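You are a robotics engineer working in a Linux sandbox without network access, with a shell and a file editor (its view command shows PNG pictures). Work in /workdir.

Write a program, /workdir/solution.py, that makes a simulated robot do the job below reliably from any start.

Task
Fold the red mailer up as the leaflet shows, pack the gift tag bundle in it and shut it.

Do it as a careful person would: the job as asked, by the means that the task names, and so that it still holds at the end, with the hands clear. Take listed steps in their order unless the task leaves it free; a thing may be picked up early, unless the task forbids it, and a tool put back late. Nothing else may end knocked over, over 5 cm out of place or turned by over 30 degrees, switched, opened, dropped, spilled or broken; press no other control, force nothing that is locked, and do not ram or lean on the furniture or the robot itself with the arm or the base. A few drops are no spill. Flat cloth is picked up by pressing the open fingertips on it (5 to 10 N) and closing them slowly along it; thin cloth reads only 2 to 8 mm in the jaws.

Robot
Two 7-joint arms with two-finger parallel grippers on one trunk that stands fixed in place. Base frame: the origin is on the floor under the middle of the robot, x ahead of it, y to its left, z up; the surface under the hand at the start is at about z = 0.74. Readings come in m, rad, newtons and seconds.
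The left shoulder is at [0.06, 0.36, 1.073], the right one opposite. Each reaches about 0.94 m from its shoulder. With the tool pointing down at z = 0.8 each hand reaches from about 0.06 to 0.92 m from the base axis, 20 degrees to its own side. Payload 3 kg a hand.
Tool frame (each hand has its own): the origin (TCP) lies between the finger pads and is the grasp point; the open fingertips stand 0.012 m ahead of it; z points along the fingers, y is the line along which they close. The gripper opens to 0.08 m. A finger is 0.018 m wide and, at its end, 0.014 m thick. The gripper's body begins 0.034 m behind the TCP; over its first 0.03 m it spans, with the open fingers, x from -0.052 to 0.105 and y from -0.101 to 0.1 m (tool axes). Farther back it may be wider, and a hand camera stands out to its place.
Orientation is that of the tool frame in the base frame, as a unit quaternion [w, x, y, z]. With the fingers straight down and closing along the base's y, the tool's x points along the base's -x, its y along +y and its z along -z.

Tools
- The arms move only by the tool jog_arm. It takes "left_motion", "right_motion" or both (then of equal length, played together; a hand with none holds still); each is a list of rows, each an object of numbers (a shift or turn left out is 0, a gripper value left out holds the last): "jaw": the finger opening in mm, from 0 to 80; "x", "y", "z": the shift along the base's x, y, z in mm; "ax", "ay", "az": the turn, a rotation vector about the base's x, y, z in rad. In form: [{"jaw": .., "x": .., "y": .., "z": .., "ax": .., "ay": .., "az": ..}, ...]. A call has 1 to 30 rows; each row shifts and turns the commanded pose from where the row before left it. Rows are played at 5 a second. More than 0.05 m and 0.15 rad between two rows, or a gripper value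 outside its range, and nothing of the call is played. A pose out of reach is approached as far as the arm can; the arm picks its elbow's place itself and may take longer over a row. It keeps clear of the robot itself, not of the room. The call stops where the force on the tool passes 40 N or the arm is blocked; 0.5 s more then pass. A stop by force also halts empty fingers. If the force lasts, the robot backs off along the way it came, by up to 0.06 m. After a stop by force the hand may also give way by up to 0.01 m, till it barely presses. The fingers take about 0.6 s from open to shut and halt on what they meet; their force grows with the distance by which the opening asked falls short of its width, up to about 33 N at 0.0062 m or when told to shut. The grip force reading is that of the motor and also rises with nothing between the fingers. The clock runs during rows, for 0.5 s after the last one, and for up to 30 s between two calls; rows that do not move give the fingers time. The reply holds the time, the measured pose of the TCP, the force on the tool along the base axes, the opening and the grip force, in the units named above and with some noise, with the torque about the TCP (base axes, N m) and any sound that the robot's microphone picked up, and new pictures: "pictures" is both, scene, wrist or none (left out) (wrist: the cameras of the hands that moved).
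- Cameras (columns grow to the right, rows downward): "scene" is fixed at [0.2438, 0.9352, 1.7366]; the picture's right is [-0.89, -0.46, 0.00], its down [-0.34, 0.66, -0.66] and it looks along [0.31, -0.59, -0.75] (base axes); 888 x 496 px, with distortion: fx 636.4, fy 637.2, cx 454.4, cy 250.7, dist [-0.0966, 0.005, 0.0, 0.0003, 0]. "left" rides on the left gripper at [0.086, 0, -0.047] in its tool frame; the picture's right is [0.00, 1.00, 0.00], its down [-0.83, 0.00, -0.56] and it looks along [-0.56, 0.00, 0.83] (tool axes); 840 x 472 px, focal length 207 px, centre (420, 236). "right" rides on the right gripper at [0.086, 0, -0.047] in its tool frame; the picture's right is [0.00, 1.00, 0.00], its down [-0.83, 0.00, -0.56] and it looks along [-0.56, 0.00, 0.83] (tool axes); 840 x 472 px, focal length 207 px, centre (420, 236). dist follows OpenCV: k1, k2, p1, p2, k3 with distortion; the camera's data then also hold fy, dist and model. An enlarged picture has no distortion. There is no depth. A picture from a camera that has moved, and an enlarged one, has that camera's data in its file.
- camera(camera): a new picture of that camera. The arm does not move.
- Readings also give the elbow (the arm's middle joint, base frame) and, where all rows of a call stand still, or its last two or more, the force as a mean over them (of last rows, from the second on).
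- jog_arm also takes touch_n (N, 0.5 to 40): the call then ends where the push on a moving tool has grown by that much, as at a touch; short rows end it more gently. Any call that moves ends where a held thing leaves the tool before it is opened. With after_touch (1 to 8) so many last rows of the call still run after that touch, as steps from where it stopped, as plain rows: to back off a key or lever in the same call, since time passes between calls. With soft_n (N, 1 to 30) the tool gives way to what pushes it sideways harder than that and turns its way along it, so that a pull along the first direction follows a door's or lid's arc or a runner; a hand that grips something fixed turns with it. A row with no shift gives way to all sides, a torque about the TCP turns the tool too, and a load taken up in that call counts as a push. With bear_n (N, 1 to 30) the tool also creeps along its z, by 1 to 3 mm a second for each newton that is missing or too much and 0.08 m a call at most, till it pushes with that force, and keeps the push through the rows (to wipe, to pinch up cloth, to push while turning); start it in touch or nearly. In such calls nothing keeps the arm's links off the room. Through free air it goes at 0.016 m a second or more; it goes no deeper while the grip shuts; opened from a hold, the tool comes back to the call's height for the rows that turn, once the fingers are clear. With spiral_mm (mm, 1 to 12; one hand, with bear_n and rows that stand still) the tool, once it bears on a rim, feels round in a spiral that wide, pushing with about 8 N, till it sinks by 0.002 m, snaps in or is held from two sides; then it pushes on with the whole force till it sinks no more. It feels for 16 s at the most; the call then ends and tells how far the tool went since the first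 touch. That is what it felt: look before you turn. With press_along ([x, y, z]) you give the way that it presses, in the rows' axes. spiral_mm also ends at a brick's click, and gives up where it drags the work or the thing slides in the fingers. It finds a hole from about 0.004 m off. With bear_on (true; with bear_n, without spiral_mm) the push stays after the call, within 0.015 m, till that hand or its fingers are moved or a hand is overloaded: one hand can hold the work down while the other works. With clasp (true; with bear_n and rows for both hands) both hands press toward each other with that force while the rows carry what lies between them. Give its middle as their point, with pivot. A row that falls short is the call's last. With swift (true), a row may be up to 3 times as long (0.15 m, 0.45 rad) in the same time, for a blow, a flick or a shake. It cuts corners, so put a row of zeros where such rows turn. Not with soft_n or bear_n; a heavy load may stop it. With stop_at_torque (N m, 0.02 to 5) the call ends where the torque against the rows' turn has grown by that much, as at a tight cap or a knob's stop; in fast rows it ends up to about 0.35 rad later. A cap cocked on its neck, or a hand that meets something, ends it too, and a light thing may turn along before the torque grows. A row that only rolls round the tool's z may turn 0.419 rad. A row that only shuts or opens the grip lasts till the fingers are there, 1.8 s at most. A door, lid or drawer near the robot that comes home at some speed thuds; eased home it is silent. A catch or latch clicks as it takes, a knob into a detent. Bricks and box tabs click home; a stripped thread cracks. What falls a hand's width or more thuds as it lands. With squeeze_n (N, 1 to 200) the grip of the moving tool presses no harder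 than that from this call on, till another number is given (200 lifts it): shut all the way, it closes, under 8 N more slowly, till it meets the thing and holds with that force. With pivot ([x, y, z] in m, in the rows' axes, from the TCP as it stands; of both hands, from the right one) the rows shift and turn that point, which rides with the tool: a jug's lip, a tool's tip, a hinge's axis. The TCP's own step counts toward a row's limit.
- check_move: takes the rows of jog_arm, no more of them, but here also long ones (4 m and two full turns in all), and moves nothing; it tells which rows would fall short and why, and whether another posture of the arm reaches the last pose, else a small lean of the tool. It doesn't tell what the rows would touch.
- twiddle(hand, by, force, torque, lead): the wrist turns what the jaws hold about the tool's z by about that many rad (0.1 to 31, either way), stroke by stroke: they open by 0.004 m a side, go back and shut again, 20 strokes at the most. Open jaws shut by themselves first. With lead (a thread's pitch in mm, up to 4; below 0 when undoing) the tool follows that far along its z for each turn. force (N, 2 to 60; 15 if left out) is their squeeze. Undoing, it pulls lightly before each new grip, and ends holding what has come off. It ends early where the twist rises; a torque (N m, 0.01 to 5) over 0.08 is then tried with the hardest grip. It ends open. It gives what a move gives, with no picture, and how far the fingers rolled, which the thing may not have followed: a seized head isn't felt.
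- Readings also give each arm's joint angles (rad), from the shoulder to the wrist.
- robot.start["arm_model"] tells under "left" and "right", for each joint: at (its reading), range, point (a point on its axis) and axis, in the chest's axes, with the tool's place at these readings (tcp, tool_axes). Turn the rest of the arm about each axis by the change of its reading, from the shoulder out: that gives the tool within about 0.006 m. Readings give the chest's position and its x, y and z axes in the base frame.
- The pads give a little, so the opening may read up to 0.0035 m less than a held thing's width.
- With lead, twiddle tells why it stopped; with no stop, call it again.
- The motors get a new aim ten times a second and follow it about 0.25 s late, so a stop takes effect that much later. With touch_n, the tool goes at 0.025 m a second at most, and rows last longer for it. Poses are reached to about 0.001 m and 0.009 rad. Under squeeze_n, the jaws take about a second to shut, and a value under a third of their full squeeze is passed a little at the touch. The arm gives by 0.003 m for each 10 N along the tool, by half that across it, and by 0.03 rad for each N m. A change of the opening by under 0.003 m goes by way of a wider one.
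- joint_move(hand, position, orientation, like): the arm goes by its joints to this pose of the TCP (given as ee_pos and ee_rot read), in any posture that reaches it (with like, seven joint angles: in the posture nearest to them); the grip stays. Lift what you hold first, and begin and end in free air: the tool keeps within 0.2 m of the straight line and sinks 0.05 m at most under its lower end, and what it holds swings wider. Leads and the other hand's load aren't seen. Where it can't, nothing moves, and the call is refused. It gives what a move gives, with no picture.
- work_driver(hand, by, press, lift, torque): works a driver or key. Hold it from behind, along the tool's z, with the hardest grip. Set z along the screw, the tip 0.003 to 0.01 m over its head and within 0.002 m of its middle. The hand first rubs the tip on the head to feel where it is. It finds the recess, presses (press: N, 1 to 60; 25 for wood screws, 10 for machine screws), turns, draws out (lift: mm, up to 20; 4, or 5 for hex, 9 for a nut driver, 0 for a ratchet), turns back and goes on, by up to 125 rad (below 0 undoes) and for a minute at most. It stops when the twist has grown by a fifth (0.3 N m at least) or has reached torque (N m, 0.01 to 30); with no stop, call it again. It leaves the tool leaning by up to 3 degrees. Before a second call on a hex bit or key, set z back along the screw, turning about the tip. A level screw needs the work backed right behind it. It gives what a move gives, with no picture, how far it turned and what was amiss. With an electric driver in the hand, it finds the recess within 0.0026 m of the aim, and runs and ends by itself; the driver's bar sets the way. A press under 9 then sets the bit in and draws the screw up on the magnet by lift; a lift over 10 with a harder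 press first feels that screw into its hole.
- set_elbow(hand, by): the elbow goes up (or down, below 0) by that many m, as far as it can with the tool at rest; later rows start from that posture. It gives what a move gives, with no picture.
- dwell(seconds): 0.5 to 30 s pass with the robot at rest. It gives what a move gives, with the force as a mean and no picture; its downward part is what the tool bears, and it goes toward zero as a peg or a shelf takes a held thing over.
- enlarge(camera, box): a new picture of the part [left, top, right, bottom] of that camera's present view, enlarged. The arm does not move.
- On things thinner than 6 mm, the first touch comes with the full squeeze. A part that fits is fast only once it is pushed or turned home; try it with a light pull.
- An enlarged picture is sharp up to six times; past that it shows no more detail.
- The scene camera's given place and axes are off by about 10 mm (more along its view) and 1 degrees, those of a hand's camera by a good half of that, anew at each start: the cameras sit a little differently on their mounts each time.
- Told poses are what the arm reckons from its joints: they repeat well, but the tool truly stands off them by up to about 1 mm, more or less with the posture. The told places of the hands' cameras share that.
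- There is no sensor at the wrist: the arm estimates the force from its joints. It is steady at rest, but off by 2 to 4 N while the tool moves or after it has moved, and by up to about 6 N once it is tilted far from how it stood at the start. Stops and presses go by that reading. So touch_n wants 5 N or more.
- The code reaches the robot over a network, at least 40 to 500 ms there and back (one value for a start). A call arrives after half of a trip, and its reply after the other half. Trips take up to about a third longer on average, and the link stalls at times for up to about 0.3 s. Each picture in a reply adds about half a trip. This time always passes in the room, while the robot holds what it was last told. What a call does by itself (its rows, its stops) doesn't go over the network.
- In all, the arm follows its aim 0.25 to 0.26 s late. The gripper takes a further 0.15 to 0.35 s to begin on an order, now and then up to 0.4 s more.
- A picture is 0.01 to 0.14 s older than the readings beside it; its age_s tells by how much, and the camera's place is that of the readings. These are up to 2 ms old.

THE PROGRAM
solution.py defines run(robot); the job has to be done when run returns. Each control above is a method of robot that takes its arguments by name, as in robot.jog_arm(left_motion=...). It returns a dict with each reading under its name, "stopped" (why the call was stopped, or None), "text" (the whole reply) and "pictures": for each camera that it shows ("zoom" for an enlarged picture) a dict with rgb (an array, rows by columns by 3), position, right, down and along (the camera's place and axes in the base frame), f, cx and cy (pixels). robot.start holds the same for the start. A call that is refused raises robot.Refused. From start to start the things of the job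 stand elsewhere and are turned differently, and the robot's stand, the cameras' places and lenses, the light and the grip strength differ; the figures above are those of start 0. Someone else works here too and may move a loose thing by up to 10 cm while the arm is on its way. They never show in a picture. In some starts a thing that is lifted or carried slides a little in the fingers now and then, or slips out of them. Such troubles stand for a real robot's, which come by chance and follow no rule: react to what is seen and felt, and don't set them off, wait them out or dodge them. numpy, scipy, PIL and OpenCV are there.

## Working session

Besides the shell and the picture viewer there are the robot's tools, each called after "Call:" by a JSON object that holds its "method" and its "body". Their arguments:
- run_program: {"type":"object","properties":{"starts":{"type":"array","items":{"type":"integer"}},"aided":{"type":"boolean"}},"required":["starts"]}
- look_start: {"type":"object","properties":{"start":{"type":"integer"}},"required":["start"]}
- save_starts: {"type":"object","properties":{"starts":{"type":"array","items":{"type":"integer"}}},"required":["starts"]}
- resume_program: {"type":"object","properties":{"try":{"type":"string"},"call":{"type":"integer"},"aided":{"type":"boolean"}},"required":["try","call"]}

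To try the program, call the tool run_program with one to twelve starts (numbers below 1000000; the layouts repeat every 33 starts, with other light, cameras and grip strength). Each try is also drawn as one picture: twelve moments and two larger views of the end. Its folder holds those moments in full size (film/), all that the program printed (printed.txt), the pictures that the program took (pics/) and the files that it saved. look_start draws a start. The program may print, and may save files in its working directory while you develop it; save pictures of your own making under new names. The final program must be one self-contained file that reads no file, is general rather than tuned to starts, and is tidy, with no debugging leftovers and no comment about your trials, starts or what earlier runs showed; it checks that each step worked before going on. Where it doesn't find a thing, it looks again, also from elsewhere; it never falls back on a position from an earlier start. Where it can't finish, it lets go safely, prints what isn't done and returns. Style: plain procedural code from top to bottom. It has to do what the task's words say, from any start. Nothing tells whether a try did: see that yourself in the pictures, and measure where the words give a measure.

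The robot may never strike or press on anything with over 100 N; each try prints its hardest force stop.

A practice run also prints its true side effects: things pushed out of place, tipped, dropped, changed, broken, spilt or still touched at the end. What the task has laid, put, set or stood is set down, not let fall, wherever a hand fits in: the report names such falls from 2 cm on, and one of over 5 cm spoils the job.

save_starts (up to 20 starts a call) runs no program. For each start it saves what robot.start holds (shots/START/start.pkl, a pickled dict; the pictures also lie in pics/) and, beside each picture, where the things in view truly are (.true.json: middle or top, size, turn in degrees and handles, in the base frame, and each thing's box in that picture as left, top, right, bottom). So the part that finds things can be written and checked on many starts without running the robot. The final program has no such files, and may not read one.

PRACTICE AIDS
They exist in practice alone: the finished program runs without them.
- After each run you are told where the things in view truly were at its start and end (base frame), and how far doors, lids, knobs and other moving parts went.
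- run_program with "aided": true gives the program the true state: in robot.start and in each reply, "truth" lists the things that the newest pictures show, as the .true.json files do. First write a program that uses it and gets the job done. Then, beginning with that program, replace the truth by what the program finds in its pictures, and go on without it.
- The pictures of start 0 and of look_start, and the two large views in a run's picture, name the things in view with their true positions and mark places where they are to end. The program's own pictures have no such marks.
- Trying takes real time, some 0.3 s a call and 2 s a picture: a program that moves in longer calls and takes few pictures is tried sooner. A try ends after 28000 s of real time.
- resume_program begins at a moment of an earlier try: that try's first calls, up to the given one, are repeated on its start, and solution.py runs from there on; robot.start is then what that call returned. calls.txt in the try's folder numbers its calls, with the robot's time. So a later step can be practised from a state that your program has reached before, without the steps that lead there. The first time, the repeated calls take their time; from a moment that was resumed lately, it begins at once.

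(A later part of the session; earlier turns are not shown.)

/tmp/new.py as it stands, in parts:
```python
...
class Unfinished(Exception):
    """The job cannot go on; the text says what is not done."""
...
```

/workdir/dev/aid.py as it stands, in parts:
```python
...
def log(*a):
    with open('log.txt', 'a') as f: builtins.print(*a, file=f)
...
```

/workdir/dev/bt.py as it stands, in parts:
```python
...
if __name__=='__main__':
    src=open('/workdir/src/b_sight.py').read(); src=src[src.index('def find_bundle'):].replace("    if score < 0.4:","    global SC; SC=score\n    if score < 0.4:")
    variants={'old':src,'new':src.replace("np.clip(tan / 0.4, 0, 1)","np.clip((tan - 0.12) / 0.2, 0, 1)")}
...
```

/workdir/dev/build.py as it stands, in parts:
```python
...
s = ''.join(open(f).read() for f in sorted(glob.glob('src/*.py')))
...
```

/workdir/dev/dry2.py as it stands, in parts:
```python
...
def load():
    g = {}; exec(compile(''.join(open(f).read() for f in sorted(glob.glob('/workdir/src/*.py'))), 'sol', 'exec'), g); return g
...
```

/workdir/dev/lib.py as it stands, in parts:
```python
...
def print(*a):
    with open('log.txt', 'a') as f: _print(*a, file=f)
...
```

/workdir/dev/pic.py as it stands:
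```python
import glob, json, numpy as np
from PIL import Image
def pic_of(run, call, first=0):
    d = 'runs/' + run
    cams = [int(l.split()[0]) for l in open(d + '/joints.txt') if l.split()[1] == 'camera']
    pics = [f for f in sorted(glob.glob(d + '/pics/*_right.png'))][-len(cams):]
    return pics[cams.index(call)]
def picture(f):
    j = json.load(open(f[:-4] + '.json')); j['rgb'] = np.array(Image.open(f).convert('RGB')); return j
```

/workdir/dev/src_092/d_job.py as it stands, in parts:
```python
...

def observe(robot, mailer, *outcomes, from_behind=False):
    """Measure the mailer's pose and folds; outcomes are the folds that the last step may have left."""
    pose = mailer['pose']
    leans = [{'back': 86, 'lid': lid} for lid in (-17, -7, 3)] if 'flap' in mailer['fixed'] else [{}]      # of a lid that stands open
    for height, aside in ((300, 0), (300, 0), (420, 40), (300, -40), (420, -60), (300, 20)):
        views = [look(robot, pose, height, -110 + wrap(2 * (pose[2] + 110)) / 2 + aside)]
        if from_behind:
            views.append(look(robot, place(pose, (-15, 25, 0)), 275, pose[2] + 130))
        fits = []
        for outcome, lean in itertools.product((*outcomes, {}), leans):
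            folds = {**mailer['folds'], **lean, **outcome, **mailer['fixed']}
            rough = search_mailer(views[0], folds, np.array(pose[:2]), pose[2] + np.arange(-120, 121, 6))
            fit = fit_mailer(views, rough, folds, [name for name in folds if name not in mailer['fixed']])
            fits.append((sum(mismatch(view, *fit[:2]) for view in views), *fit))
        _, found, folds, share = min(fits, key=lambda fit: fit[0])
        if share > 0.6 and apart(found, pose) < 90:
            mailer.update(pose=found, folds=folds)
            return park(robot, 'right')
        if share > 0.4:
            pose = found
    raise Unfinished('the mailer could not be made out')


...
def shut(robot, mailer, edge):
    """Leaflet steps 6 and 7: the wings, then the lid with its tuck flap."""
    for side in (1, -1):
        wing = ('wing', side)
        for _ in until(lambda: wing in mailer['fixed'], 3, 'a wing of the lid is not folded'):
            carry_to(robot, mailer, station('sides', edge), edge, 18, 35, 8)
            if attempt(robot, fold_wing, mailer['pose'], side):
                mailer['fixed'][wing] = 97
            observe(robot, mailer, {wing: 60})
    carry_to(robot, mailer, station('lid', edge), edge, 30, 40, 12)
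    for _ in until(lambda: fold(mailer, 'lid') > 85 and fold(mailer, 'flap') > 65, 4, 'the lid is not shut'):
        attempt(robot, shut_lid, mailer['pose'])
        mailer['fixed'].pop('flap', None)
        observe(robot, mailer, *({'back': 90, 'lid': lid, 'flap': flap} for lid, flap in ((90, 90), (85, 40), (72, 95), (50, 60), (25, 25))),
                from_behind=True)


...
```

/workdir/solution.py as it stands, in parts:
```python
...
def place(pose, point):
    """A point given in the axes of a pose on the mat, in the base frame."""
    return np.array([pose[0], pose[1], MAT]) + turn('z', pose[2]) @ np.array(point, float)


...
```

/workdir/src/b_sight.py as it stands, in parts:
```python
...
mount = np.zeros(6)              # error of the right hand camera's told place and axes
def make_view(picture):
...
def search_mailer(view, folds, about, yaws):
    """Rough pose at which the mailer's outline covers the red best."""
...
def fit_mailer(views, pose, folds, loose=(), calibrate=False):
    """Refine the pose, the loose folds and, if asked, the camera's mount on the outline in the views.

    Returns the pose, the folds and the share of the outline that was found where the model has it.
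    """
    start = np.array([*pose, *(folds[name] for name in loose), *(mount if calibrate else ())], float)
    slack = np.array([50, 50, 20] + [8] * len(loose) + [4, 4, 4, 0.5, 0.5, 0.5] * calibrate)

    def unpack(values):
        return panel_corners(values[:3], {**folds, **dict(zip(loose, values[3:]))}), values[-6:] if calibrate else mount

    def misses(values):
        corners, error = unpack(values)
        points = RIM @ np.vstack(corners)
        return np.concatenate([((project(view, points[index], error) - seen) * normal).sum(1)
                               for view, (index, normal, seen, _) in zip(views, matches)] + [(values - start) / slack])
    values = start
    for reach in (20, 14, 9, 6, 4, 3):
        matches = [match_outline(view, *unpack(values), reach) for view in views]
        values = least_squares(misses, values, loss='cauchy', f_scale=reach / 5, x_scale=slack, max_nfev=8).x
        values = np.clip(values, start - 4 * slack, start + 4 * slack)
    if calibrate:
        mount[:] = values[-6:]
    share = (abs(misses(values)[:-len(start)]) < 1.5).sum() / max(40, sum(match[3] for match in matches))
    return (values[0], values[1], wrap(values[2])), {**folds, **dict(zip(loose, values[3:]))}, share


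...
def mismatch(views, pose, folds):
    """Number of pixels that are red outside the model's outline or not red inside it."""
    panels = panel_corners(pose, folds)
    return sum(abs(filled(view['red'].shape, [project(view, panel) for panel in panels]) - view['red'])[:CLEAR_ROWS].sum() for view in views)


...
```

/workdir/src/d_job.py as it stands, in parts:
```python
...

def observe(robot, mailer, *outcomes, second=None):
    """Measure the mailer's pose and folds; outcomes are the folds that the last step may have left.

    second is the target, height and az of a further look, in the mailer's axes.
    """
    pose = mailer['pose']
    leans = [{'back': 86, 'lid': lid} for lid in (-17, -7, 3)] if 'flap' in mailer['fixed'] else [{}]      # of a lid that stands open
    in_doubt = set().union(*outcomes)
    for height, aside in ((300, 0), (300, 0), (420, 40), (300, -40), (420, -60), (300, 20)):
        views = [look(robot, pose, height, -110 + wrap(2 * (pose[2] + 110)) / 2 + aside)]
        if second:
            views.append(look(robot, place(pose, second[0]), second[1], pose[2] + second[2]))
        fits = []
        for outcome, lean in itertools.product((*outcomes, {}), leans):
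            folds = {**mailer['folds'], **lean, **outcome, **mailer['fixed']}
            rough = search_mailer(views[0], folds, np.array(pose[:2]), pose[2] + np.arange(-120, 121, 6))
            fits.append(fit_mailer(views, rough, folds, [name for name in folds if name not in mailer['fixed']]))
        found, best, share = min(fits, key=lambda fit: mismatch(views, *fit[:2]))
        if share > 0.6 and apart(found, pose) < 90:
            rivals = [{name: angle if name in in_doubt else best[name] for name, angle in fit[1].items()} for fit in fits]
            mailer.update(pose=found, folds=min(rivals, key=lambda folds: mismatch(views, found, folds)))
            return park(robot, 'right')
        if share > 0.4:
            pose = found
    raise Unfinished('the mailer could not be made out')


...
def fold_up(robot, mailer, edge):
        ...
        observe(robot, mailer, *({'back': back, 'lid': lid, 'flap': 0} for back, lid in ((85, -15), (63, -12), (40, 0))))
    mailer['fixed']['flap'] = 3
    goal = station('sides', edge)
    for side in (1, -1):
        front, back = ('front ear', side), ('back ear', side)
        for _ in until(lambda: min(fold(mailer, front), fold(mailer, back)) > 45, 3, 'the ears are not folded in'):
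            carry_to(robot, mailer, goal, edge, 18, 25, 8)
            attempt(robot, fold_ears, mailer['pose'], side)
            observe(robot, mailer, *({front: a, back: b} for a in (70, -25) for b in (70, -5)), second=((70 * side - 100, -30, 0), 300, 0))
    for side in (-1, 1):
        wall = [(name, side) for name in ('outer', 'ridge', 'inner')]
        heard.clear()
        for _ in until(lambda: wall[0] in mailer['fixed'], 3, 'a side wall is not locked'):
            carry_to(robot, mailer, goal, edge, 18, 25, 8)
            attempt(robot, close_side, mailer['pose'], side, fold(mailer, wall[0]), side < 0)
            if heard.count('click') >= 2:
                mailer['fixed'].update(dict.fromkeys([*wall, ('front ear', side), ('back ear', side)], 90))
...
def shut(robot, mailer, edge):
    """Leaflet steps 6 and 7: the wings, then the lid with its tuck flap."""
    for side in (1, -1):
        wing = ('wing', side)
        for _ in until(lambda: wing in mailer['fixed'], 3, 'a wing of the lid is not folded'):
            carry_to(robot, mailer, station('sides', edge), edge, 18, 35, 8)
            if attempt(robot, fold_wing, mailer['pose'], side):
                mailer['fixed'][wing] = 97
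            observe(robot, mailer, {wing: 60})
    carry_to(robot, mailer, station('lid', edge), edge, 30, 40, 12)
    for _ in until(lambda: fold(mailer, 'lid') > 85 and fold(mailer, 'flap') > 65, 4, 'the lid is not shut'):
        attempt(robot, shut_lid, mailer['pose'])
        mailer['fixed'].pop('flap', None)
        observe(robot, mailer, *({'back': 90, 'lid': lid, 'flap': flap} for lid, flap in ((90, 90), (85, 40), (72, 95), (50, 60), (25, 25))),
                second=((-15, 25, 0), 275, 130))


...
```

```bash
cd /workdir && python - <<'E'
p='src/b_sight.py'; s=open(p).read()
old="""        values = np.clip(values, start - 4 * slack, start + 4 * slack)
"""
new="""        values = np.clip(values, start - 4 * slack, start + 4 * slack)
        values[3:3 + len(loose)] = values[3:3 + len(loose)].clip(max=100)       # no fold rests much past square
"""
assert old in s; s=s.replace(old,new); open(p,'w').write(s)
E
cat > dev/x17.py <<'E'
_fold_ears, SKIPPED = fold_ears, set()
def fold_ears(robot, box, side):
    if side in SKIPPED: return _fold_ears(robot, box, side)
    SKIPPED.add(side); log('* SKIPPED ears', side)
def close_side(*a): raise Unfinished('dev halt')
E
python dev/build.py x=x17.py; ls -d runs/*start148 runs/*start125 runs/*start129
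```

```text
runs/075_start125
runs/075_start129
runs/076_start125
runs/077_start125
runs/078_start125
runs/079_start125
runs/080_start148
runs/081_start148
runs/082_start148
runs/083_start148
runs/084_start148
runs/085_start148
runs/086_start148
runs/087_start148
runs/088_start148
runs/089_start148
runs/090_start148
runs/091_start148
```

Call:
{"method": "run_program", "body": {"starts": [184,166,169,191], "aided": true}}

```text
start 184: the program ran to its end; ended at 387 s after 170 calls; force stops 0; side effects: none; picture: runs/098_start184/film.png
truly, at the start (base frame, m): red mailer middle [0.594, 0.008, 0.741], turned -14.0 degrees; gift tag bundle middle [0.626, -0.174, 0.751], turned -8.0 degrees; red mailer inside top [0.595, 0.012, 0.742], turned -14.0 degrees; red mailer tuck flap middle [0.652, 0.231, 0.741], turned to -0.0 degrees (shut 90.0, open 0.0); red mailer left lid wing middle [0.541, 0.184, 0.741], turned to 0.0 degrees (shut 90.0, open 0.0); red mailer lid middle [0.633, 0.159, 0.741], turned to -0.0 degrees (shut 90.0, open 0.0); red mailer right lid wing middle [0.726, 0.137, 0.741], turned to 0.0 degrees (shut 90.0, open 0.0); red mailer back wall middle [0.614, 0.084, 0.741], turned to -0.0 degrees (shut 90.0, open 0.0); red mailer left back ear middle [0.51, 0.109, 0.741], turned to 0.0 degrees (shut 90.0, open 0.0); red mailer right back ear middle [0.717, 0.056, 0.741], turned to 0.0 degrees (shut 90.0, open 0.0); red mailer left outer wall middle [0.487, 0.035, 0.741], turned to -0.0 degrees (shut 90.0, open 0.0); red mailer left wall top middle [0.46, 0.042, 0.741], turned to 0.0 degrees (shut 90.0, open 0.0); red mailer left inner wall middle [0.434, 0.049, 0.741], turned to 0.0 degrees (shut 90.0, open 0.0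); red mailer right front ear middle [0.678, -0.093, 0.741], turned to -0.0 degrees (shut 90.0, open 0.0); red mailer front wall middle [0.575, -0.068, 0.741], turned to 0.0 degrees (shut 90.0, open 0.0); red mailer right outer wall middle [0.702, -0.02, 0.741], turned to -0.0 degrees (shut 90.0, open 0.0)
truly, at the end (base frame, m): red mailer middle [0.637, 0.014, 0.741], turned -90.0 degrees; gift tag bundle middle [0.451, -0.246, 0.751], turned -1.0 degrees; red mailer inside top [0.641, 0.014, 0.742], turned -90.0 degrees; brush tree middle [0.612, 0.685, 0.78], turned -90.0 degrees; brush tree middle [0.697, 0.675, 0.78], turned -90.0 degrees; red mailer right lid wing middle [0.719, -0.082, 0.841], turned to 0.2 degrees (shut 90.0, open 0.0); lamp post middle [0.517, 0.705, 0.778], turned -90.0 degrees; red mailer right inner wall middle [0.638, -0.152, 0.742], turned to 0.0 degrees (shut 90.0, open 0.0); red mailer right wall top middle [0.638, -0.125, 0.741], turned to 0.0 degrees (shut 90.0, open 0.0); red mailer right back ear middle [0.672, -0.075, 0.767], turned to 77.7 degrees (shut 90.0, open 0.0); red mailer right front ear middle [0.607, -0.075, 0.765], turned to 78.6 degrees (shut 90.0, open 0.0); red mailer right outer wall middle [0.638, -0.097, 0.741], turned to 0.5 degrees (shut 90.0, open 0.0); red mailer tuck flap middle [0.747, 0.014, 0.907], turned to -0.3 degrees (shut 90.0, open 0.0); little snowman middle [0.497, 0.795, 0.77], turned -90.0 degrees; red mailer lid middle [0.718, 0.014, 0.839], turned to -16.0 degrees (shut 90.0, open 0.0); reindeer hind leg middle [0.602, -0.64, 0.754], turned -90.0 degrees
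truly, parts that move: red mailer tuck flap turns from 90 (shut) to 0 (open) degrees: -0 at the start, -0.3 to 1.2 on the way, -0.3 at the end; red mailer left lid wing turns from 90 (shut) to 0 (open) degrees: 0 at the start, 0 to 0.2 on the way, 0.2 at the end; red mailer lid turns from 90 (shut) to 0 (open) degrees: -0 at the start, -40.6 to 7.2 on the way, -16 at the end; red mailer right lid wing turns from 90 (shut) to 0 (open) degrees: 0 at the start, 0 to 0.2 on the way, 0.2 at the end; red mailer back wall turns from 90 (shut) to 0 (open) degrees: -0 at the start, -0.1 to 154 on the way, 82.8 at the end; red mailer left back ear turns from 90 (shut) to 0 (open) degrees: 0 at the start, -31.5 to 150.4 on the way, 76.4 at the end; red mailer right back ear turns from 90 (shut) to 0 (open) degrees: 0 at the start, -12.8 to 153.3 on the way, 77.7 at the end; red mailer left outer wall turns from 90 (shut) to 0 (open) degrees: -0 at the start, -0 to 0.5 on the way, 0.5 at the end
Not done: folding, packing, shutting (dev halt).

start 166: the program ran to its end; ended at 368 s after 156 calls; force stops 0; side effects: none; picture: runs/098_start166/film.png
truly, at the start (base frame, m): red mailer middle [0.579, 0.161, 0.741], turned -94.0 degrees; gift tag bundle middle [0.718, -0.128, 0.751], turned -59.0 degrees; red mailer inside top [0.583, 0.161, 0.742], turned -94.0 degrees; red mailer left front ear middle [0.509, 0.272, 0.741], turned to -0.0 degrees (shut 90.0, open 0.0); red mailer left wall top middle [0.588, 0.299, 0.741], turned to 0.0 degrees (shut 90.0, open 0.0); red mailer left outer wall middle [0.587, 0.272, 0.741], turned to -0.0 degrees (shut 90.0, open 0.0); red mailer left inner wall middle [0.59, 0.326, 0.741], turned to 0.0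 degrees (shut 90.0, open 0.0); red mailer front wall middle [0.501, 0.166, 0.741], turned to 0.0 degrees (shut 90.0, open 0.0); red mailer left back ear middle [0.663, 0.262, 0.741], turned to 0.0 degrees (shut 90.0, open 0.0); red mailer right front ear middle [0.496, 0.06, 0.741], turned to -0.0 degrees (shut 90.0, open 0.0); red mailer back wall middle [0.658, 0.156, 0.741], turned to -0.0 degrees (shut 90.0, open 0.0); red mailer right inner wall middle [0.569, -0.004, 0.741], turned to 0.0 degrees (shut 90.0, open 0.0); red mailer right wall top middle [0.57, 0.023, 0.741], turned to 0.0 degrees (shut 90.0, open 0.0); red mailer right outer wall middle [0.572, 0.05, 0.741], turned to -0.0 degrees (shut 90.0, open 0.0); red mailer left lid wing middle [0.743, 0.247, 0.741], turned to 0.0 degrees (shut 90.0, open 0.0); reindeer hind leg middle [0.602, -0.49, 0.754], turned -90.0 degrees
truly, at the end (base frame, m): red mailer middle [0.641, 0.017, 0.741], turned -90.0 degrees; gift tag bundle middle [0.456, -0.245, 0.751], turned 0.0 degrees; red mailer inside top [0.645, 0.017, 0.742], turned -90.0 degrees; reindeer hind leg middle [0.602, -0.49, 0.754], turned -90.0 degrees; red mailer right lid wing middle [0.724, -0.08, 0.84], turned to 0.2 degrees (shut 90.0, open 0.0); red mailer right inner wall middle [0.64, -0.149, 0.741], turned to -0.0 degrees (shut 90.0, open 0.0); reindeer foreleg middle [0.602, -0.547, 0.754], turned -90.0 degrees; red mailer right wall top middle [0.64, -0.122, 0.741], turned to -0.0 degrees (shut 90.0, open 0.0); red mailer right back ear middle [0.675, -0.073, 0.768], turned to 75.7 degrees (shut 90.0, open 0.0); red mailer right front ear middle [0.61, -0.07, 0.765], turned to 82.6 degrees (shut 90.0, open 0.0); red mailer right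 outer wall middle [0.64, -0.094, 0.741], turned to 0.3 degrees (shut 90.0, open 0.0); ribbed rest middle [0.602, -0.575, 0.746], turned 0.0 degrees; red mailer tuck flap middle [0.754, 0.016, 0.906], turned to -0.4 degrees (shut 90.0, open 0.0); red mailer lid middle [0.723, 0.016, 0.838], turned to -15.6 degrees (shut 90.0, open 0.0); brush tree middle [0.612, 0.835, 0.78], turned -90.0 degrees; brush tree middle [0.697, 0.825, 0.78], turned -90.0 degrees
truly, parts that move: red mailer left front ear turns from 90 (shut) to 0 (open) degrees: -0 at the start, -72 to 156.9 on the way, 79.7 at the end; red mailer left wall top turns from 90 (shut) to 0 (open) degrees: 0 at the start, 0 to 0 on the way, 0 at the end; red mailer left outer wall turns from 90 (shut) to 0 (open) degrees: -0 at the start, -0 to 0.8 on the way, 0.1 at the end; red mailer left inner wall turns from 90 (shut) to 0 (open) degrees: 0 at the start, 0 to 0 on the way, 0 at the end; red mailer front wall turns from 90 (shut) to 0 (open) degrees: 0 at the start, -0.2 to 161.3 on the way, 89.7 at the end; red mailer left back ear turns from 90 (shut) to 0 (open) degrees: 0 at the start, -30.6 to 154.4 on the way, 78.4 at the end; red mailer right front ear turns from 90 (shut) to 0 (open) degrees: -0 at the start, -69.2 to 163.1 on the way, 82.6 at the end; red mailer back wall turns from 90 (shut) to 0 (open) degrees: -0 at the start, -0.1 to 153.7 on the way, 81.3 at the end
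Not done: folding, packing, shutting (dev halt).

start 169: the program ran to its end; ended at 383 s after 177 calls; force stops 0; side effects: none; picture: runs/098_start169/film.png
truly, at the start (base frame, m): red mailer middle [0.604, 0.182, 0.741], turned -116.0 degrees; gift tag bundle middle [0.683, -0.028, 0.752], turned -109.0 degrees; red mailer inside top [0.608, 0.18, 0.742], turned -116.0 degrees; red mailer left front ear middle [0.582, 0.312, 0.741], turned to -0.0 degrees (shut 90.0, open 0.0); red mailer front wall middle [0.534, 0.216, 0.741], turned to -0.0 degrees (shut 90.0, open 0.0); red mailer left outer wall middle [0.653, 0.282, 0.741], turned to -0.0 degrees (shut 90.0, open 0.0); red mailer left wall top middle [0.665, 0.306, 0.741], turned to 0.0 degrees (shut 90.0, open 0.0); red mailer left inner wall middle [0.677, 0.33, 0.741], turned to 0.0 degrees (shut 90.0, open 0.0); red mailer right lid wing middle [0.704, 0.026, 0.741], turned to -0.0 degrees (shut 90.0, open 0.0); red mailer right front ear middle [0.488, 0.12, 0.741], turned to -0.0 degrees (shut 90.0, open 0.0); red mailer right inner wall middle [0.532, 0.034, 0.741], turned to 0.0 degrees (shut 90.0, open 0.0); red mailer right back ear middle [0.626, 0.052, 0.741], turned to 0.0 degrees (shut 90.0, open 0.0); reindeer hind leg middle [0.602, -0.44, 0.754], turned -90.0 degrees; red mailer right wall top middle [0.543, 0.058, 0.741], turned to 0.0 degrees (shut 90.0, open 0.0); red mailer left back ear middle [0.72, 0.244, 0.741], turned to 0.0 degrees (shut 90.0, open 0.0); red mailer right outer wall middle [0.555, 0.082, 0.741], turned to 0.0 degrees (shut 90.0, open 0.0)
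truly, at the end (base frame, m): red mailer middle [0.644, 0.016, 0.741], turned -89.0 degrees; gift tag bundle middle [0.458, -0.245, 0.75], turned -180.0 degrees; red mailer inside top [0.648, 0.016, 0.742], turned -89.0 degrees; reindeer hind leg middle [0.602, -0.44, 0.754], turned -90.0 degrees; reindeer foreleg middle [0.602, -0.497, 0.754], turned -90.0 degrees; red mailer right lid wing middle [0.73, -0.079, 0.839], turned to 0.2 degrees (shut 90.0, open 0.0); red mailer right inner wall middle [0.646, -0.149, 0.741], turned to 0.0 degrees (shut 90.0, open 0.0); ribbed rest middle [0.602, -0.525, 0.746], turned 0.0 degrees; reindeer hind leg middle [0.602, -0.554, 0.754], turned -90.0 degrees; red mailer right wall top middle [0.645, -0.122, 0.741], turned to 0.0 degrees (shut 90.0, open 0.0); red mailer right back ear middle [0.68, -0.073, 0.768], turned to 76.0 degrees (shut 90.0, open 0.0); red mailer right front ear middle [0.614, -0.071, 0.764], turned to 81.9 degrees (shut 90.0, open 0.0); red mailer right outer wall middle [0.645, -0.095, 0.741], turned to 0.1 degrees (shut 90.0, open 0.0); red mailer tuck flap middle [0.761, 0.017, 0.904], turned to -0.3 degrees (shut 90.0, open 0.0); reindeer foreleg middle [0.602, -0.611, 0.754], turned -90.0 degrees; red mailer lid middle [0.728, 0.017, 0.838], turned to -16.4 degrees (shut 90.0, open 0.0)
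truly, parts that move: red mailer left front ear turns from 90 (shut) to 0 (open) degrees: -0 at the start, -71.6 to 159.6 on the way, 81.1 at the end; red mailer front wall turns from 90 (shut) to 0 (open) degrees: -0 at the start, -0 to 161.1 on the way, 89.9 at the end; red mailer left outer wall turns from 90 (shut) to 0 (open) degrees: -0 at the start, -0 to 1.2 on the way, 0.1 at the end; red mailer left wall top turns from 90 (shut) to 0 (open) degrees: 0 at the start, 0 to 0.1 on the way, 0 at the end; red mailer left inner wall turns from 90 (shut) to 0 (open) degrees: 0 at the start, 0 to 0 on the way, 0 at the end; red mailer right lid wing turns from 90 (shut) to 0 (open) degrees: -0 at the start, -0 to 0.2 on the way, 0.2 at the end; red mailer right front ear turns from 90 (shut) to 0 (open) degrees: -0 at the start, -70 to 161.7 on the way, 81.9 at the end; red mailer right inner wall turns from 90 (shut) to 0 (open) degrees: 0 at the start, 0 to 0 on the way, 0 at the end
Not done: folding, packing, shutting (dev halt).

start 191: the program ran to its end; ended at 456 s after 182 calls; force stops 1, the hardest at 40 N; side effects: none; picture: runs/098_start191/film.png
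truly, at the start (base frame, m): red mailer middle [0.586, 0.178, 0.741], turned 9.0 degrees; gift tag bundle middle [0.67, -0.147, 0.751], turned -121.0 degrees; red mailer inside top [0.585, 0.182, 0.742], turned 9.0 degrees; red mailer lid middle [0.563, 0.332, 0.741], turned to -0.0 degrees (shut 90.0, open 0.0); red mailer left lid wing middle [0.468, 0.32, 0.741], turned to 0.0 degrees (shut 90.0, open 0.0); red mailer back wall middle [0.574, 0.256, 0.741], turned to -0.0 degrees (shut 90.0, open 0.0); red mailer left back ear middle [0.469, 0.238, 0.741], turned to 0.0 degrees (shut 90.0, open 0.0); red mailer tuck flap middle [0.552, 0.406, 0.741], turned to -0.0 degrees (shut 90.0, open 0.0); red mailer right lid wing middle [0.657, 0.348, 0.741], turned to 0.0 degrees (shut 90.0, open 0.0); red mailer left outer wall middle [0.476, 0.162, 0.741], turned to -0.0 degrees (shut 90.0, open 0.0); red mailer left wall top middle [0.449, 0.157, 0.741], turned to 0.0 degrees (shut 90.0, open 0.0); red mailer right back ear middle [0.68, 0.27, 0.741], turned to 0.0 degrees (shut 90.0, open 0.0); red mailer left inner wall middle [0.423, 0.153, 0.741], turned to 0.0 degrees (shut 90.0, open 0.0); red mailer right outer wall middle [0.696, 0.195, 0.741], turned to -0.0 degrees (shut 90.0, open 0.0); red mailer front wall middle [0.598, 0.101, 0.741], turned to 0.0 degrees (shut 90.0, open 0.0); red mailer left front ear middle [0.492, 0.086, 0.741], turned to -0.0 degrees (shut 90.0, open 0.0)
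truly, at the end (base frame, m): red mailer middle [0.602, 0.016, 0.741], turned -89.0 degrees; gift tag bundle middle [0.405, -0.244, 0.751], turned 179.0 degrees; red mailer inside top [0.606, 0.016, 0.742], turned -89.0 degrees; red mailer right lid wing middle [0.69, -0.079, 0.839], turned to 0.2 degrees (shut 90.0, open 0.0); reindeer hind leg middle [0.552, -0.489, 0.754], turned -90.0 degrees; red mailer right inner wall middle [0.604, -0.149, 0.741], turned to 0.1 degrees (shut 90.0, open 0.0); red mailer right wall top middle [0.604, -0.122, 0.741], turned to 0.1 degrees (shut 90.0, open 0.0); reindeer foreleg middle [0.552, -0.547, 0.754], turned -90.0 degrees; red mailer right back ear middle [0.638, -0.072, 0.768], turned to 78.6 degrees (shut 90.0, open 0.0); red mailer right outer wall middle [0.603, -0.095, 0.741], turned to 0.0 degrees (shut 90.0, open 0.0); red mailer right front ear middle [0.573, -0.071, 0.764], turned to 82.5 degrees (shut 90.0, open 0.0); red mailer tuck flap middle [0.722, 0.017, 0.903], turned to -0.0 degrees (shut 90.0, open 0.0); ribbed rest middle [0.552, -0.575, 0.746], turned 0.0 degrees; red mailer lid middle [0.688, 0.017, 0.837], turned to -17.7 degrees (shut 90.0, open 0.0); brush tree middle [0.647, 0.825, 0.78], turned -90.0 degrees; brush tree middle [0.562, 0.835, 0.78], turned -90.0 degrees
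truly, parts that move: red mailer lid turns from 90 (shut) to 0 (open) degrees: -0 at the start, -43.2 to 7.6 on the way, -17.7 at the end; red mailer left lid wing turns from 90 (shut) to 0 (open) degrees: 0 at the start, 0 to 0.1 on the way, 0.1 at the end; red mailer back wall turns from 90 (shut) to 0 (open) degrees: -0 at the start, -0.1 to 153.5 on the way, 80.4 at the end; red mailer left back ear turns from 90 (shut) to 0 (open) degrees: 0 at the start, -29.9 to 151.6 on the way, 77.8 at the end; red mailer tuck flap turns from 90 (shut) to 0 (open) degrees: -0 at the start, -0 to 1.2 on the way, -0 at the end; red mailer right lid wing turns from 90 (shut) to 0 (open) degrees: 0 at the start, 0 to 0.2 on the way, 0.2 at the end; red mailer left outer wall turns from 90 (shut) to 0 (open) degrees: -0 at the start, -0 to 0.8 on the way, 0.8 at the end; red mailer left wall top turns from 90 (shut) to 0 (open) degrees: 0 at the start, -0.1 to 0 on the way, -0.1 at the end
Not done: folding, packing, shutting (dev halt).
```

```bash
cd /workdir && cp dev/solution_092.py solution.py; for d in runs/098*; do echo == $d; grep '^\*' $d/log.txt | tail -12 | cut -c1-220; done
```

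```text
== runs/098_start166
* seen #31 t=51 [578.9 160.3 -93.9] sh0.99 err[-0.7 0.0 -0.1]  | 
* seen #49 t=81 [461.9 136.0 -87.3] sh0.98 err[-1.0 0.2 0.3]  | 
* seen #63 t=124 [462.4 136.2 -87.3] sh0.88 err[-0.8 -0.4 0.3] front=91 | 
* seen #74 t=157 [493.9 223.7 23.7] sh0.87 err[1.6 0.8 0.3]  | 
* seen #95 t=217 [499.3 215.4 25.2] sh0.88 err[0.5 1.6 -0.2] back=88 lid=-17 flap=3 | bwa=87 l=-16 rbe=-12
* seen #106 t=248 [641.3 16.5 -90.1] sh0.68 err[-0.5 -0.3 0.1] back=85 lid=-19 | rbe=-12 rfe=-34
* SKIPPED ears 1
* seen #111 t=258 [641.5 16.0 -90.1] sh0.83 err[-1.0 -0.5 0.1] back=84 lid=-18 fe+=-33 be+=-12 | rbe=-12 rfe=-34
* seen #129 t=302 [642.7 16.4 -90.4] sh0.74 err[-0.6 -0.7 0.4] back=85 lid=-19 fe+=70 be+=72 | rbe=76 rfe=83
* SKIPPED ears -1
* seen #134 t=315 [641.7 15.5 -90.2] sh0.82 err[-1.5 0.3 0.2] back=84 lid=-18 fe+=70 be+=76 fe-=-34 be-=-13 | rbe=76 rfe=83
* seen #152 t=361 [640.5 15.3 -90.4] sh0.64 err[-1.7 0.4 0.4] back=84 lid=-19 fe+=70 be+=75 fe-=70 be-=78 | rbe=76 rfe=83
== runs/098_start169
* seen #55 t=86 [466.7 134.1 -88.4] sh1.00 err[0.1 -0.7 0.4]  | 
* seen #69 t=108 [464.3 134.6 -88.9] sh0.99 err[0.6 -1.3 -0.1]  | 
* seen #83 t=150 [465.8 134.1 -88.7] sh0.88 err[0.0 -1.8 -0.3] front=90 | lfe=-35
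* seen #94 t=181 [501.6 222.4 24.5] sh0.89 err[-1.6 0.3 -0.5]  | rfe=-34
* seen #116 t=242 [504.9 213.3 26.2] sh0.91 err[-0.1 2.0 -0.2] back=88 lid=-18 flap=4 | bwa=87 l=-17 rbe=-13
* seen #127 t=269 [641.0 17.3 -89.6] sh0.71 err[1.3 -2.0 0.6] back=87 lid=-21 | fwa=90 l=-17 rbe=-13 rfe=-34
* SKIPPED ears 1
* seen #132 t=278 [640.6 16.4 -89.6] sh0.84 err[0.4 -1.6 0.6] back=86 lid=-20 fe+=-32 be+=-12 | fwa=90 l=-17 rbe=-13 rfe=-34
* seen #150 t=322 [642.9 16.7 -89.8] sh0.75 err[0.7 -1.9 -0.2] back=85 lid=-21 fe+=72 be+=71 | fwa=89 l=-17 rbe=76 rfe=82
* SKIPPED ears -1
* seen #155 t=332 [643.8 15.1 -89.5] sh0.71 err[-0.9 -2.8 -0.5] back=85 lid=-20 fe+=72 be+=59 fe-=-35 be-=-12 | fwa=89 l=-17 rbe=76 rfe=82
* seen #173 t=376 [645.5 16.5 -89.0] sh0.60 err[0.5 -1.5 0.0] back=83 lid=-20 fe+=50 be+=69 fe-=70 be-=80 | fwa=90 l=-16 rbe=76 rfe=82
== runs/098_start184
* seen #31 t=50 [592.8 7.9 -14.3] sh0.99 err[1.1 0.4 0.3]  | 
* seen #62 t=98 [445.9 139.7 -88.2] sh0.96 err[0.7 2.1 0.2]  | lbe=1
* seen #76 t=140 [446.5 139.8 -88.3] sh0.87 err[-0.1 1.5 0.3] front=91 | lbe=1 lfe=-34
* seen #87 t=172 [492.7 229.2 24.1] sh0.84 err[2.0 -1.1 -0.1]  | rfe=-34
* seen #109 t=232 [496.7 222.4 25.8] sh0.89 err[1.9 -1.3 0.2] back=87 lid=-16 flap=4 | bwa=87 l=-16 rbe=-13
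* seen #120 t=264 [640.1 14.7 -90.1] sh0.65 err[1.7 0.9 0.1] back=87 lid=-20 | l=-16 rbe=-13 rfe=-33
* SKIPPED ears 1
* seen #125 t=274 [640.3 14.3 -89.9] sh0.84 err[1.3 0.7 -0.1] back=85 lid=-18 fe+=-32 be+=-12 | l=-16 rbe=-13 rfe=-33
* seen #143 t=321 [637.8 14.7 -89.7] sh0.74 err[0.7 1.2 -0.3] back=83 lid=-20 fe+=72 be+=75 | l=-16 rbe=78 rfe=79
* SKIPPED ears -1
* seen #148 t=334 [638.1 14.6 -89.7] sh0.75 err[0.6 0.9 -0.3] back=84 lid=-23 fe+=72 be+=76 fe-=-35 be-=-13 | l=-16 rbe=78 rfe=79
* seen #166 t=381 [636.6 14.3 -89.7] sh0.72 err[0.3 0.4 -0.3] back=86 lid=-21 fe+=73 be+=76 fe-=70 be-=75 | l=-16 rbe=78 rfe=79
== runs/098_start191
* STOPPED stopped in row 7 (left hand): the force on the tool passed its limit at 40 N (the readings [0.31 0.32 -0.08 2.88 -0.36 -0.06 0.59] [0.67 0.99 -0.07 1.38 0.09 0.77 0.57]
* seen #77 t=147 [414.7 160.3 -88.1] sh0.99 err[2.3 -0.7 0.1]  | 
* seen #92 t=194 [415.7 161.2 -88.1] sh0.90 err[2.2 -1.8 0.1] front=92 | lfe=-37
* seen #103 t=228 [454.2 298.3 24.0] sh0.86 err[-2.0 -1.6 -0.0]  | fwa=90 rfe=-35
* seen #121 t=291 [458.0 289.3 23.6] sh0.69 err[-2.5 1.8 0.4] back=88 lid=-21 flap=4 | bwa=87 l=-18 rbe=-12 rfe=-35
* seen #132 t=325 [603.2 17.6 -89.7] sh0.74 err[1.6 -2.2 -0.3] back=84 lid=-21 | bwa=82 l=-18 rbe=-12 rfe=-35
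* SKIPPED ears 1
* seen #137 t=336 [603.2 17.8 -89.7] sh0.83 err[1.8 -2.2 -0.3] back=83 lid=-20 fe+=-33 be+=-11 | bwa=82 l=-18 rbe=-12 rfe=-35
* seen #155 t=384 [603.5 18.0 -89.5] sh0.74 err[2.0 -1.6 -0.5] back=83 lid=-21 fe+=71 be+=77 | bwa=80 l=-18 rbe=79 rfe=82
* SKIPPED ears -1
* seen #160 t=398 [603.7 17.9 -89.6] sh0.85 err[1.9 -1.8 -0.4] back=82 lid=-19 fe+=52 be+=82 fe-=70 be-=-12 | bwa=80 l=-18 rbe=79 rfe=82
* seen #178 t=448 [604.3 17.8 -89.4] sh0.85 err[1.7 -2.3 0.4] back=84 lid=-24 fe+=51 be+=81 fe-=70 be-=75 | bwa=80 l=-18 rbe=79 rfe=82
```

```bash
cd /workdir && cat > dev/ear_eval2.py <<'E'
"""Ear decisions of the new observe on saved single views; margins per ear on the common pose."""
import sys, glob, itertools, pickle; sys.path.insert(0, '/workdir/dev')
from pic import picture
import numpy as np, cv2
cv2.setNumThreads(1)
S = {}; exec(''.join(open(f).read() for f in sorted(glob.glob('/workdir/src/*.py'))), S); globals().update({k: v for k, v in S.items() if k[0] != '_'})
S['park'] = lambda *a: None; shares = {}
def fit(views, *a, **k):
    r = fit_mailer(views, *a, **k); shares[r[0]] = r[2]; return r
S['fit_mailer'] = fit
S['search_mailer'] = lambda v, f, about, yaws: search_mailer(v, f, about, yaws[17:24])
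chain = {**pickle.load(open('/workdir/dev/chain_old1.pkl', 'rb')), **pickle.load(open('/workdir/dev/chain_old2.pkl', 'rb'))}
rng = np.random.default_rng(int(sys.argv[1]))
for run_ in sorted({r for r, _ in chain})[int(sys.argv[1])::2]:
    d = '/workdir/runs/' + run_; pics = [f for f in sorted(glob.glob(d + '/pics/*_right.png')) if not f.endswith('000_right.png')]
    views = [make_view(picture(f)) for f in pics[:4]]; mount[:] = 0
    fit_mailer(views, search_mailer(views[0], {}, np.array((660, 0)), range(-180, 180, 6)), {}, calibrate=True)
    i0, i1, i2 = sorted(i for r, i in chain if r == run_)[3:6]
    line = []
    for side, i, true in [(1, i0, 0), (1, i1, 1), (-1, i1, 0)] + [(-1, i, 1) for i in range(i1 + 1 + (run_[-3:] == '184'), i2 + 1)]:
        v = make_view(picture(pics[i])); S['look'] = lambda *a: v
        a, b = ('front ear', side), ('back ear', side)
        m = dict(pose=tuple(np.array(chain[run_, i1][0]) + rng.normal(0, (2, 2, 1))), fixed={'flap': 3, 'front': 89}, folds={('front ear', 1): 71, ('back ear', 1): 73} if side < 0 else {})
        observe(None, m, *({a: x, b: y} for x in (70, -33) for y in (70, -12)))
        f = m['folds']; ok = min(f.get(a, 0), f.get(b, 0)) > 45
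        mar = [(mismatch([v], m['pose'], {**f, n: off}) - mismatch([v], m['pose'], {**f, n: 72})) * (2 * true - 1) for n, off in ((a, -33), (b, -12))]
        line.append('%3.0f,%3.0f m%4.0f,%4.0f s%.2f%s' % (f.get(a, 0), f.get(b, 0), *mar, shares[m['pose']], '' if ok == bool(true) else ' WRONG'))
    print(run_[-3:], ' | '.join(line), flush=True)
E
(OMP_NUM_THREADS=1 python dev/ear_eval2.py 0 > /tmp/ee0.txt 2>&1 &); OMP_NUM_THREADS=1 python dev/ear_eval2.py 1 > /tmp/ee1.txt 2>&1; sleep 20; cat /tmp/ee0.txt /tmp/ee1.txt
```

```text
154 -34,-12 m 200, 492 s0.85 |  71, 72 m 436, 601 s0.74 | -37,-12 m  55,  27 s0.83 |  70, 72 m 105,  64 s0.81
156 -34,-11 m 250, 571 s0.91 |  71, 72 m 532, 696 s0.79 | -36,-10 m  74,  52 s0.90 |  70, 72 m 102,  72 s0.83
159 -31,-13 m 190, 565 s0.88 |  70, 66 m 475, 684 s0.77 | -33,-12 m  35,  35 s0.86 |  71, 72 m  94,  73 s0.83
161 -30,-11 m  68, 552 s0.86 |  71, 74 m 438, 661 s0.76 |  70,-11 m  -7,  48 s0.82 |  70, 73 m 113,  68 s0.86
164 -32,-12 m 261, 606 s0.90 |  70, 70 m 469, 763 s0.88 | -34,-12 m  81,  56 s0.97 |  71, 73 m 135,  77 s0.93
166 -31,-12 m 182, 717 s0.83 |  71, 72 m 483, 759 s0.74 | -33,-11 m  60,  50 s0.82 |  70, 73 m 109,  90 s0.80 |  70, 77 m  90, 104 s0.81
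167 -31,-12 m 150, 709 s0.84 |  70, 78 m 529, 731 s0.73 | -33,-12 m  19,  46 s0.82 |  70, 73 m  93,  81 s0.78
169 -32,-13 m 229, 603 s0.87 |  70, 72 m 508, 706 s0.75 | -35,-12 m  88,  38 s0.84 |  70, 72 m 118,  72 s0.80 |  71, 72 m 133,  86 s0.86
171 -30,-10 m 144, 506 s0.89 |  71, 73 m 452, 670 s0.80 | -34, -9 m  12,  60 s0.87 |  70, 71 m  99,  73 s0.81
173 -33, -7 m 201, 385 s0.88 |  70, 74 m 446, 649 s0.80 | -34, -7 m  12,  19 s0.87 |  70, 73 m 102,  77 s0.85
175 -33,-11 m 242, 532 s0.89 |  70, 58 m 518, 625 s0.81 | -35,-11 m  75,  49 s0.91 |  70, 72 m  99,  84 s0.86
177 -25,-13 m   3, 547 s0.85 |  70, 79 m 444, 681 s0.76 |  70,-13 m -68,  14 s0.81 |  71, 72 m  88,  71 s0.80
179 -33,-13 m 363, 698 s0.83 |  69, 70 m 594, 776 s0.64 | -35,-13 m  72,  19 s0.75 |  70, 69 m 101,  73 s0.82
182 -31,-12 m 175, 627 s0.84 |  70, 74 m 476, 676 s0.73 | -34,-11 m  70,  51 s0.82 |  70, 71 m  97,  80 s0.83
184 -25,-13 m  54, 604 s0.86 |  69, 70 m 560, 687 s0.77 |  69,-13 m -59,   9 s0.82 |  71, 73 m 102,  71 s0.79 |  70, 73 m 102,  72 s0.80 |  70, 73 m  87,  88 s0.80
186 -32,-11 m 172, 692 s0.75 |  70, 76 m 477, 744 s0.65 | -35,-12 m  73,  44 s0.76 |  70, 71 m 109,  80 s0.71
188 -25,-10 m  13, 628 s0.89 |  71, 72 m 540, 859 s0.81 | -28,-10 m  -8,  78 s0.90 |  70, 72 m 126,  79 s0.89
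190 -26,-12 m  65, 575 s0.87 |  70, 72 m 464, 646 s0.80 |  70,-12 m -60,  32 s0.84 |  70, 73 m  98,  72 s0.84
155 -29,-11 m 125, 573 s0.86 |  71,100 m 539, 746 s0.71 | -31,-10 m  24,  61 s0.84 |  70, 73 m  81,  87 s0.79
157 -32,-12 m 339, 622 s0.85 |  56, 73 m 533, 744 s0.79 | -35,-11 m  91,  59 s0.93 |  70, 71 m 107,  74 s0.90
160 -32,-11 m 294, 614 s0.83 |  69, 69 m 588, 778 s0.72 | -35,-11 m  91,  42 s0.83 |  71, 73 m 124,  86 s0.79
163 -31,-14 m 156, 418 s0.86 |  70, 77 m 418, 574 s0.78 | -33,-17 m  25,  -0 s0.81 |  70, 73 m  77,  61 s0.79
165 -26,-12 m 102, 572 s0.87 |  71, 70 m 525, 606 s0.76 |  70,-21 m -32,  35 s0.77 |  71, 73 m 114,  71 s0.86
181 -26,-10 m  61, 611 s0.90 |  70, 63 m 564, 726 s0.78 | -27,-10 m -14,  55 s0.86 |  71, 70 m  90,  64 s0.79
168 -31,-11 m 145, 546 s0.83 |  71, 71 m 516, 672 s0.72 | -34,-11 m  15,  38 s0.79 |  70, 72 m 113,  80 s0.79
170 -28,-11 m  20, 605 s0.85 |  70, 71 m 474, 666 s0.75 | -30,-11 m  15,  48 s0.83 |  70, 72 m  77,  66 s0.83
172 -32,-11 m 232, 543 s0.88 |  56, 70 m 565, 650 s0.77 | -34,-10 m  57,  35 s0.87 |  71, 73 m  83,  75 s0.82
174 -33,-12 m 209, 500 s0.84 |  70, 73 m 481, 604 s0.74 | -35,-11 m  62,  36 s0.81 |  70, 72 m  86,  73 s0.82
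176 -27,-12 m  82, 536 s0.87 |  70, 71 m 463, 723 s0.78 | -29,-12 m -14,  54 s0.85 |  70, 73 m 107,  64 s0.84
178 -33,-12 m 235, 618 s0.84 |  70, 77 m 509, 720 s0.75 | -37,-13 m  65,  37 s0.82 |  70, 73 m  98,  74 s0.81
180 -32,-12 m 166, 571 s0.80 |  70, 76 m 533, 709 s0.76 | -35,-11 m  44,  47 s0.82 |  70, 72 m  95,  64 s0.77
183 -32,-11 m 235, 556 s0.87 |  69, 79 m 539, 754 s0.76 | -34,-11 m  64,  57 s0.85 |  69, 72 m 106,  82 s0.83
185 -27,-12 m  77, 483 s0.81 |  71, 69 m 475, 573 s0.67 | -31,-10 m -17,  34 s0.72 |  70, 72 m 112,  50 s0.74
187 -33,-13 m 121, 553 s0.81 |  70, 75 m 494, 643 s0.72 | -36,-10 m  55,  42 s0.81 |  70, 71 m  77,  65 s0.78
189 -33,-12 m 168, 634 s0.83 |  70, 71 m 470, 667 s0.74 | -35,-12 m  65,  41 s0.86 |  70, 71 m  99,  82 s0.76
191 -34, -9 m 236, 488 s0.86 |  70, 80 m 522, 790 s0.78 | -38, -9 m  72,  47 s0.86 |  70, 72 m 112,  80 s0.83
```

```bash
cd /workdir && python - <<'E'
p='src/d_job.py'; s=open(p).read()
def rep(a,b):
    global s
    assert s.count(a)==1, a; s=s.replace(a,b)
rep('''def observe(robot, mailer, *outcomes, second=None):
    """Measure the mailer's pose and folds; outcomes are the folds that the last step may have left.

    second is the target, height and az of a further look, in the mailer's axes.
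    """''','''def observe(robot, mailer, *outcomes, from_behind=False):
    """Measure the mailer's pose and folds; outcomes are the folds that the last step may have left.

    Each outcome is fitted by itself; they are then compared on one and the same pose.
    """''')
rep('''        if second:
            views.append(look(robot, place(pose, second[0]), second[1], pose[2] + second[2]))''','''        if from_behind:
            views.append(look(robot, place(pose, (-15, 25, 0)), 275, pose[2] + 130))''')
rep('''*({front: a, back: b} for a in (70, -25) for b in (70, -5)), second=((70 * side - 100, -30, 0), 300, 0))''',
    '''*({front: a, back: b} for a in (70, -33) for b in (70, -12)))      # unfolded ears splay outward''')
rep('''second=((-15, 25, 0), 275, 130))''','''from_behind=True)''')
open(p,'w').write(s)
E
python dev/build.py final && diff dev/solution_092.py solution.py; cat > dev/lid_neg.py <<'E'
import sys, glob; sys.path.insert(0, '/workdir/dev')
from pic import picture
import numpy as np
from PIL import Image, ImageDraw
d = '/workdir/runs/080_start148'; pics = [f for f in sorted(glob.glob(d + '/pics/*_right.png')) if not f.endswith('000_right.png')]
segs, n = [], 0
for l in open(d + '/calls.txt'):
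    x = l.split()[3]
    if x == 'camera': segs.append(n); n = 0
    elif x == 'jog_arm': n += 1
print(segs); k = max(i for i in range(len(segs) - 3) if segs[i] == 22 and segs[i + 1] == 22) + 3
for sol in ('dev/solution_092.py', 'solution.py'):
    S = {}; exec(open(sol).read(), S); S['park'] = lambda *a: None; rng = np.random.default_rng(0)
    views = [S['make_view'](picture(f)) for f in pics[:4]]
    S['fit_mailer'](views, S['search_mailer'](views[0], {}, np.array((660, 0)), range(-180, 180, 6)), {}, calibrate=True)
    edge = S['find_table_edge'](views[2])
    for _ in range(5):
        fixed = {(n, s): 90 for n in ('outer', 'ridge', 'inner', 'front ear', 'back ear') for s in (1, -1)}; fixed.update({'front': 89, ('wing', 1): 97, ('wing', -1): 97})
        m = dict(pose=tuple(np.array(S['station']('lid', edge)) + rng.normal(0, (2, 2, 1))), folds={'back': 86, 'lid': -5, 'flap': 3}, fixed=fixed); n = []
        def look(*a): n.append(1); return S['make_view'](picture(pics[k + (len(n) - 1) % 2]))
        S['look'] = look
        S['observe'](None, m, *({'back': 90, 'lid': l, 'flap': f} for l, f in ((90, 90), (85, 40), (72, 95), (50, 60), (25, 25))), from_behind=True)
        print(sol, len(n), np.round(m['pose'], 1), {x: round(m['folds'][x]) for x in ('back', 'lid', 'flap')})
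E
(OMP_NUM_THREADS=1 python dev/lid_neg.py > /tmp/l0.txt 2>&1 &); OMP_NUM_THREADS=1 python dev/lid_eval.py solution.py; echo; cat /tmp/l0.txt
```

```text
375a376,377
>         values = np.clip(values, start - 4 * slack, start + 4 * slack)
>         values[3:3 + len(loose)] = values[3:3 + len(loose)].clip(max=100)       # no fold rests much past square
397c399
< def mismatch(view, pose, folds):
---
> def mismatch(views, pose, folds):
399,400c401,402
<     model = filled(view['red'].shape, [project(view, panel) for panel in panel_corners(pose, folds)])
<     return abs(model - view['red'])[:CLEAR_ROWS].sum()
---
>     panels = panel_corners(pose, folds)
>     return sum(abs(filled(view['red'].shape, [project(view, panel) for panel in panels]) - view['red'])[:CLEAR_ROWS].sum() for view in views)
858c860,863
<     """Measure the mailer's pose and folds; outcomes are the folds that the last step may have left."""
---
>     """Measure the mailer's pose and folds; outcomes are the folds that the last step may have left.
> 
>     Each outcome is fitted by itself; they are then compared on one and the same pose.
>     """
860a866
>     in_doubt = set().union(*outcomes)
869,871c875,876
<             fit = fit_mailer(views, rough, folds, [name for name in folds if name not in mailer['fixed']])
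<             fits.append((sum(mismatch(view, *fit[:2]) for view in views), *fit))
<         _, found, folds, share = min(fits, key=lambda fit: fit[0])
---
>             fits.append(fit_mailer(views, rough, folds, [name for name in folds if name not in mailer['fixed']]))
>         found, best, share = min(fits, key=lambda fit: mismatch(views, *fit[:2]))
873c878,879
<             mailer.update(pose=found, folds=folds)
---
>             rivals = [{name: angle if name in in_doubt else best[name] for name, angle in fit[1].items()} for fit in fits]
>             mailer.update(pose=found, folds=min(rivals, key=lambda folds: mismatch(views, found, folds)))
943a950
>     mailer['fixed']['front'] = 89
955c962
<             observe(robot, mailer, {front: 70, back: 70}, {front: 70}, {back: 70})
---
>             observe(robot, mailer, *({front: a, back: b} for a in (70, -33) for b in (70, -12)))      # unfolded ears splay outward
963c970
<                 mailer['fixed'].update(dict.fromkeys([*wall, ('front ear', side), ('back ear', side), 'front'], 90))
---
>                 mailer['fixed'].update(dict.fromkeys([*wall, ('front ear', side), ('back ear', side)], 90))
154 91,88,90 91,88,90 91,88,78 91,88,78 91,88,78 91,88,78 | 155 92,88,77 92,88,77 | 156 91,88,78 91,88,78 | 157 91,89,77 91,89,77 | 159 92,88,77 92,88,77 | 160 91,88,89 91,88,89 | 161 92,88,77 92,88,77 | 163 91,88,78 91,88,78 | 164 92,89,77 91,89,77 | 165 90,88,89 90,88,89 | 166 92,88,89 92,88,76 | 181 91,89,78 91,89,78 | 167 91,89,89 91,89,89 | 168 91,88,77 91,88,77 | 169 92,88,89 92,88,77 | 170 91,88,78 91,88,78 | 171 92,88,77 92,88,77 | 172 91,88,79 91,88,79 | 173 90,89,90 90,89,90 | 174 91,88,89 91,88,89 | 175 92,88,77 92,88,77 | 176 91,88,90 91,88,90 | 177 91,88,90 91,88,90 | 178 91,88,87 91,88,78 | 179 91,89,76 91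,89,76 | 180 92,88,78 92,88,78 | 182 91,89,89 91,89,89 | 183 92,88,76 92,88,76 | 185 91,89,90 91,89,90 | 186 90,89,90 90,89,90 | 187 92,88,77 92,88,77 | 188 92,88,77 92,88,77 | 189 92,88,75 92,88,75 | 190 91,88,78 91,88,78 | 191 91,89,90 91,89,90 | 
[2, 1, 1, 1, 1, 1, 13, 1, 15, 12, 9, 16, 9, 14, 14, 35, 29, 2, 1, 13, 1, 22, 22, 9, 20, 1, 10, 10, 10]
dev/solution_092.py 2 [655.9  58.8  -2. ] {'back': 92, 'lid': 53, 'flap': 54}
dev/solution_092.py 2 [655.8  58.8  -2. ] {'back': 92, 'lid': 53, 'flap': 54}
dev/solution_092.py 2 [655.9  58.8  -2. ] {'back': 92, 'lid': 53, 'flap': 54}
dev/solution_092.py 2 [655.9  58.7  -2. ] {'back': 92, 'lid': 53, 'flap': 54}
dev/solution_092.py 2 [655.9  58.8  -2. ] {'back': 92, 'lid': 53, 'flap': 54}
solution.py 2 [655.9  58.8  -2. ] {'back': 92, 'lid': 53, 'flap': 54}
solution.py 2 [655.8  58.8  -2. ] {'back': 92, 'lid': 53, 'flap': 54}
solution.py 2 [655.9  58.8  -2. ] {'back': 92, 'lid': 53, 'flap': 54}
solution.py 2 [655.9  58.7  -2. ] {'back': 92, 'lid': 53, 'flap': 54}
solution.py 2 [655.9  58.8  -2. ] {'back': 92, 'lid': 53, 'flap': 54}
```

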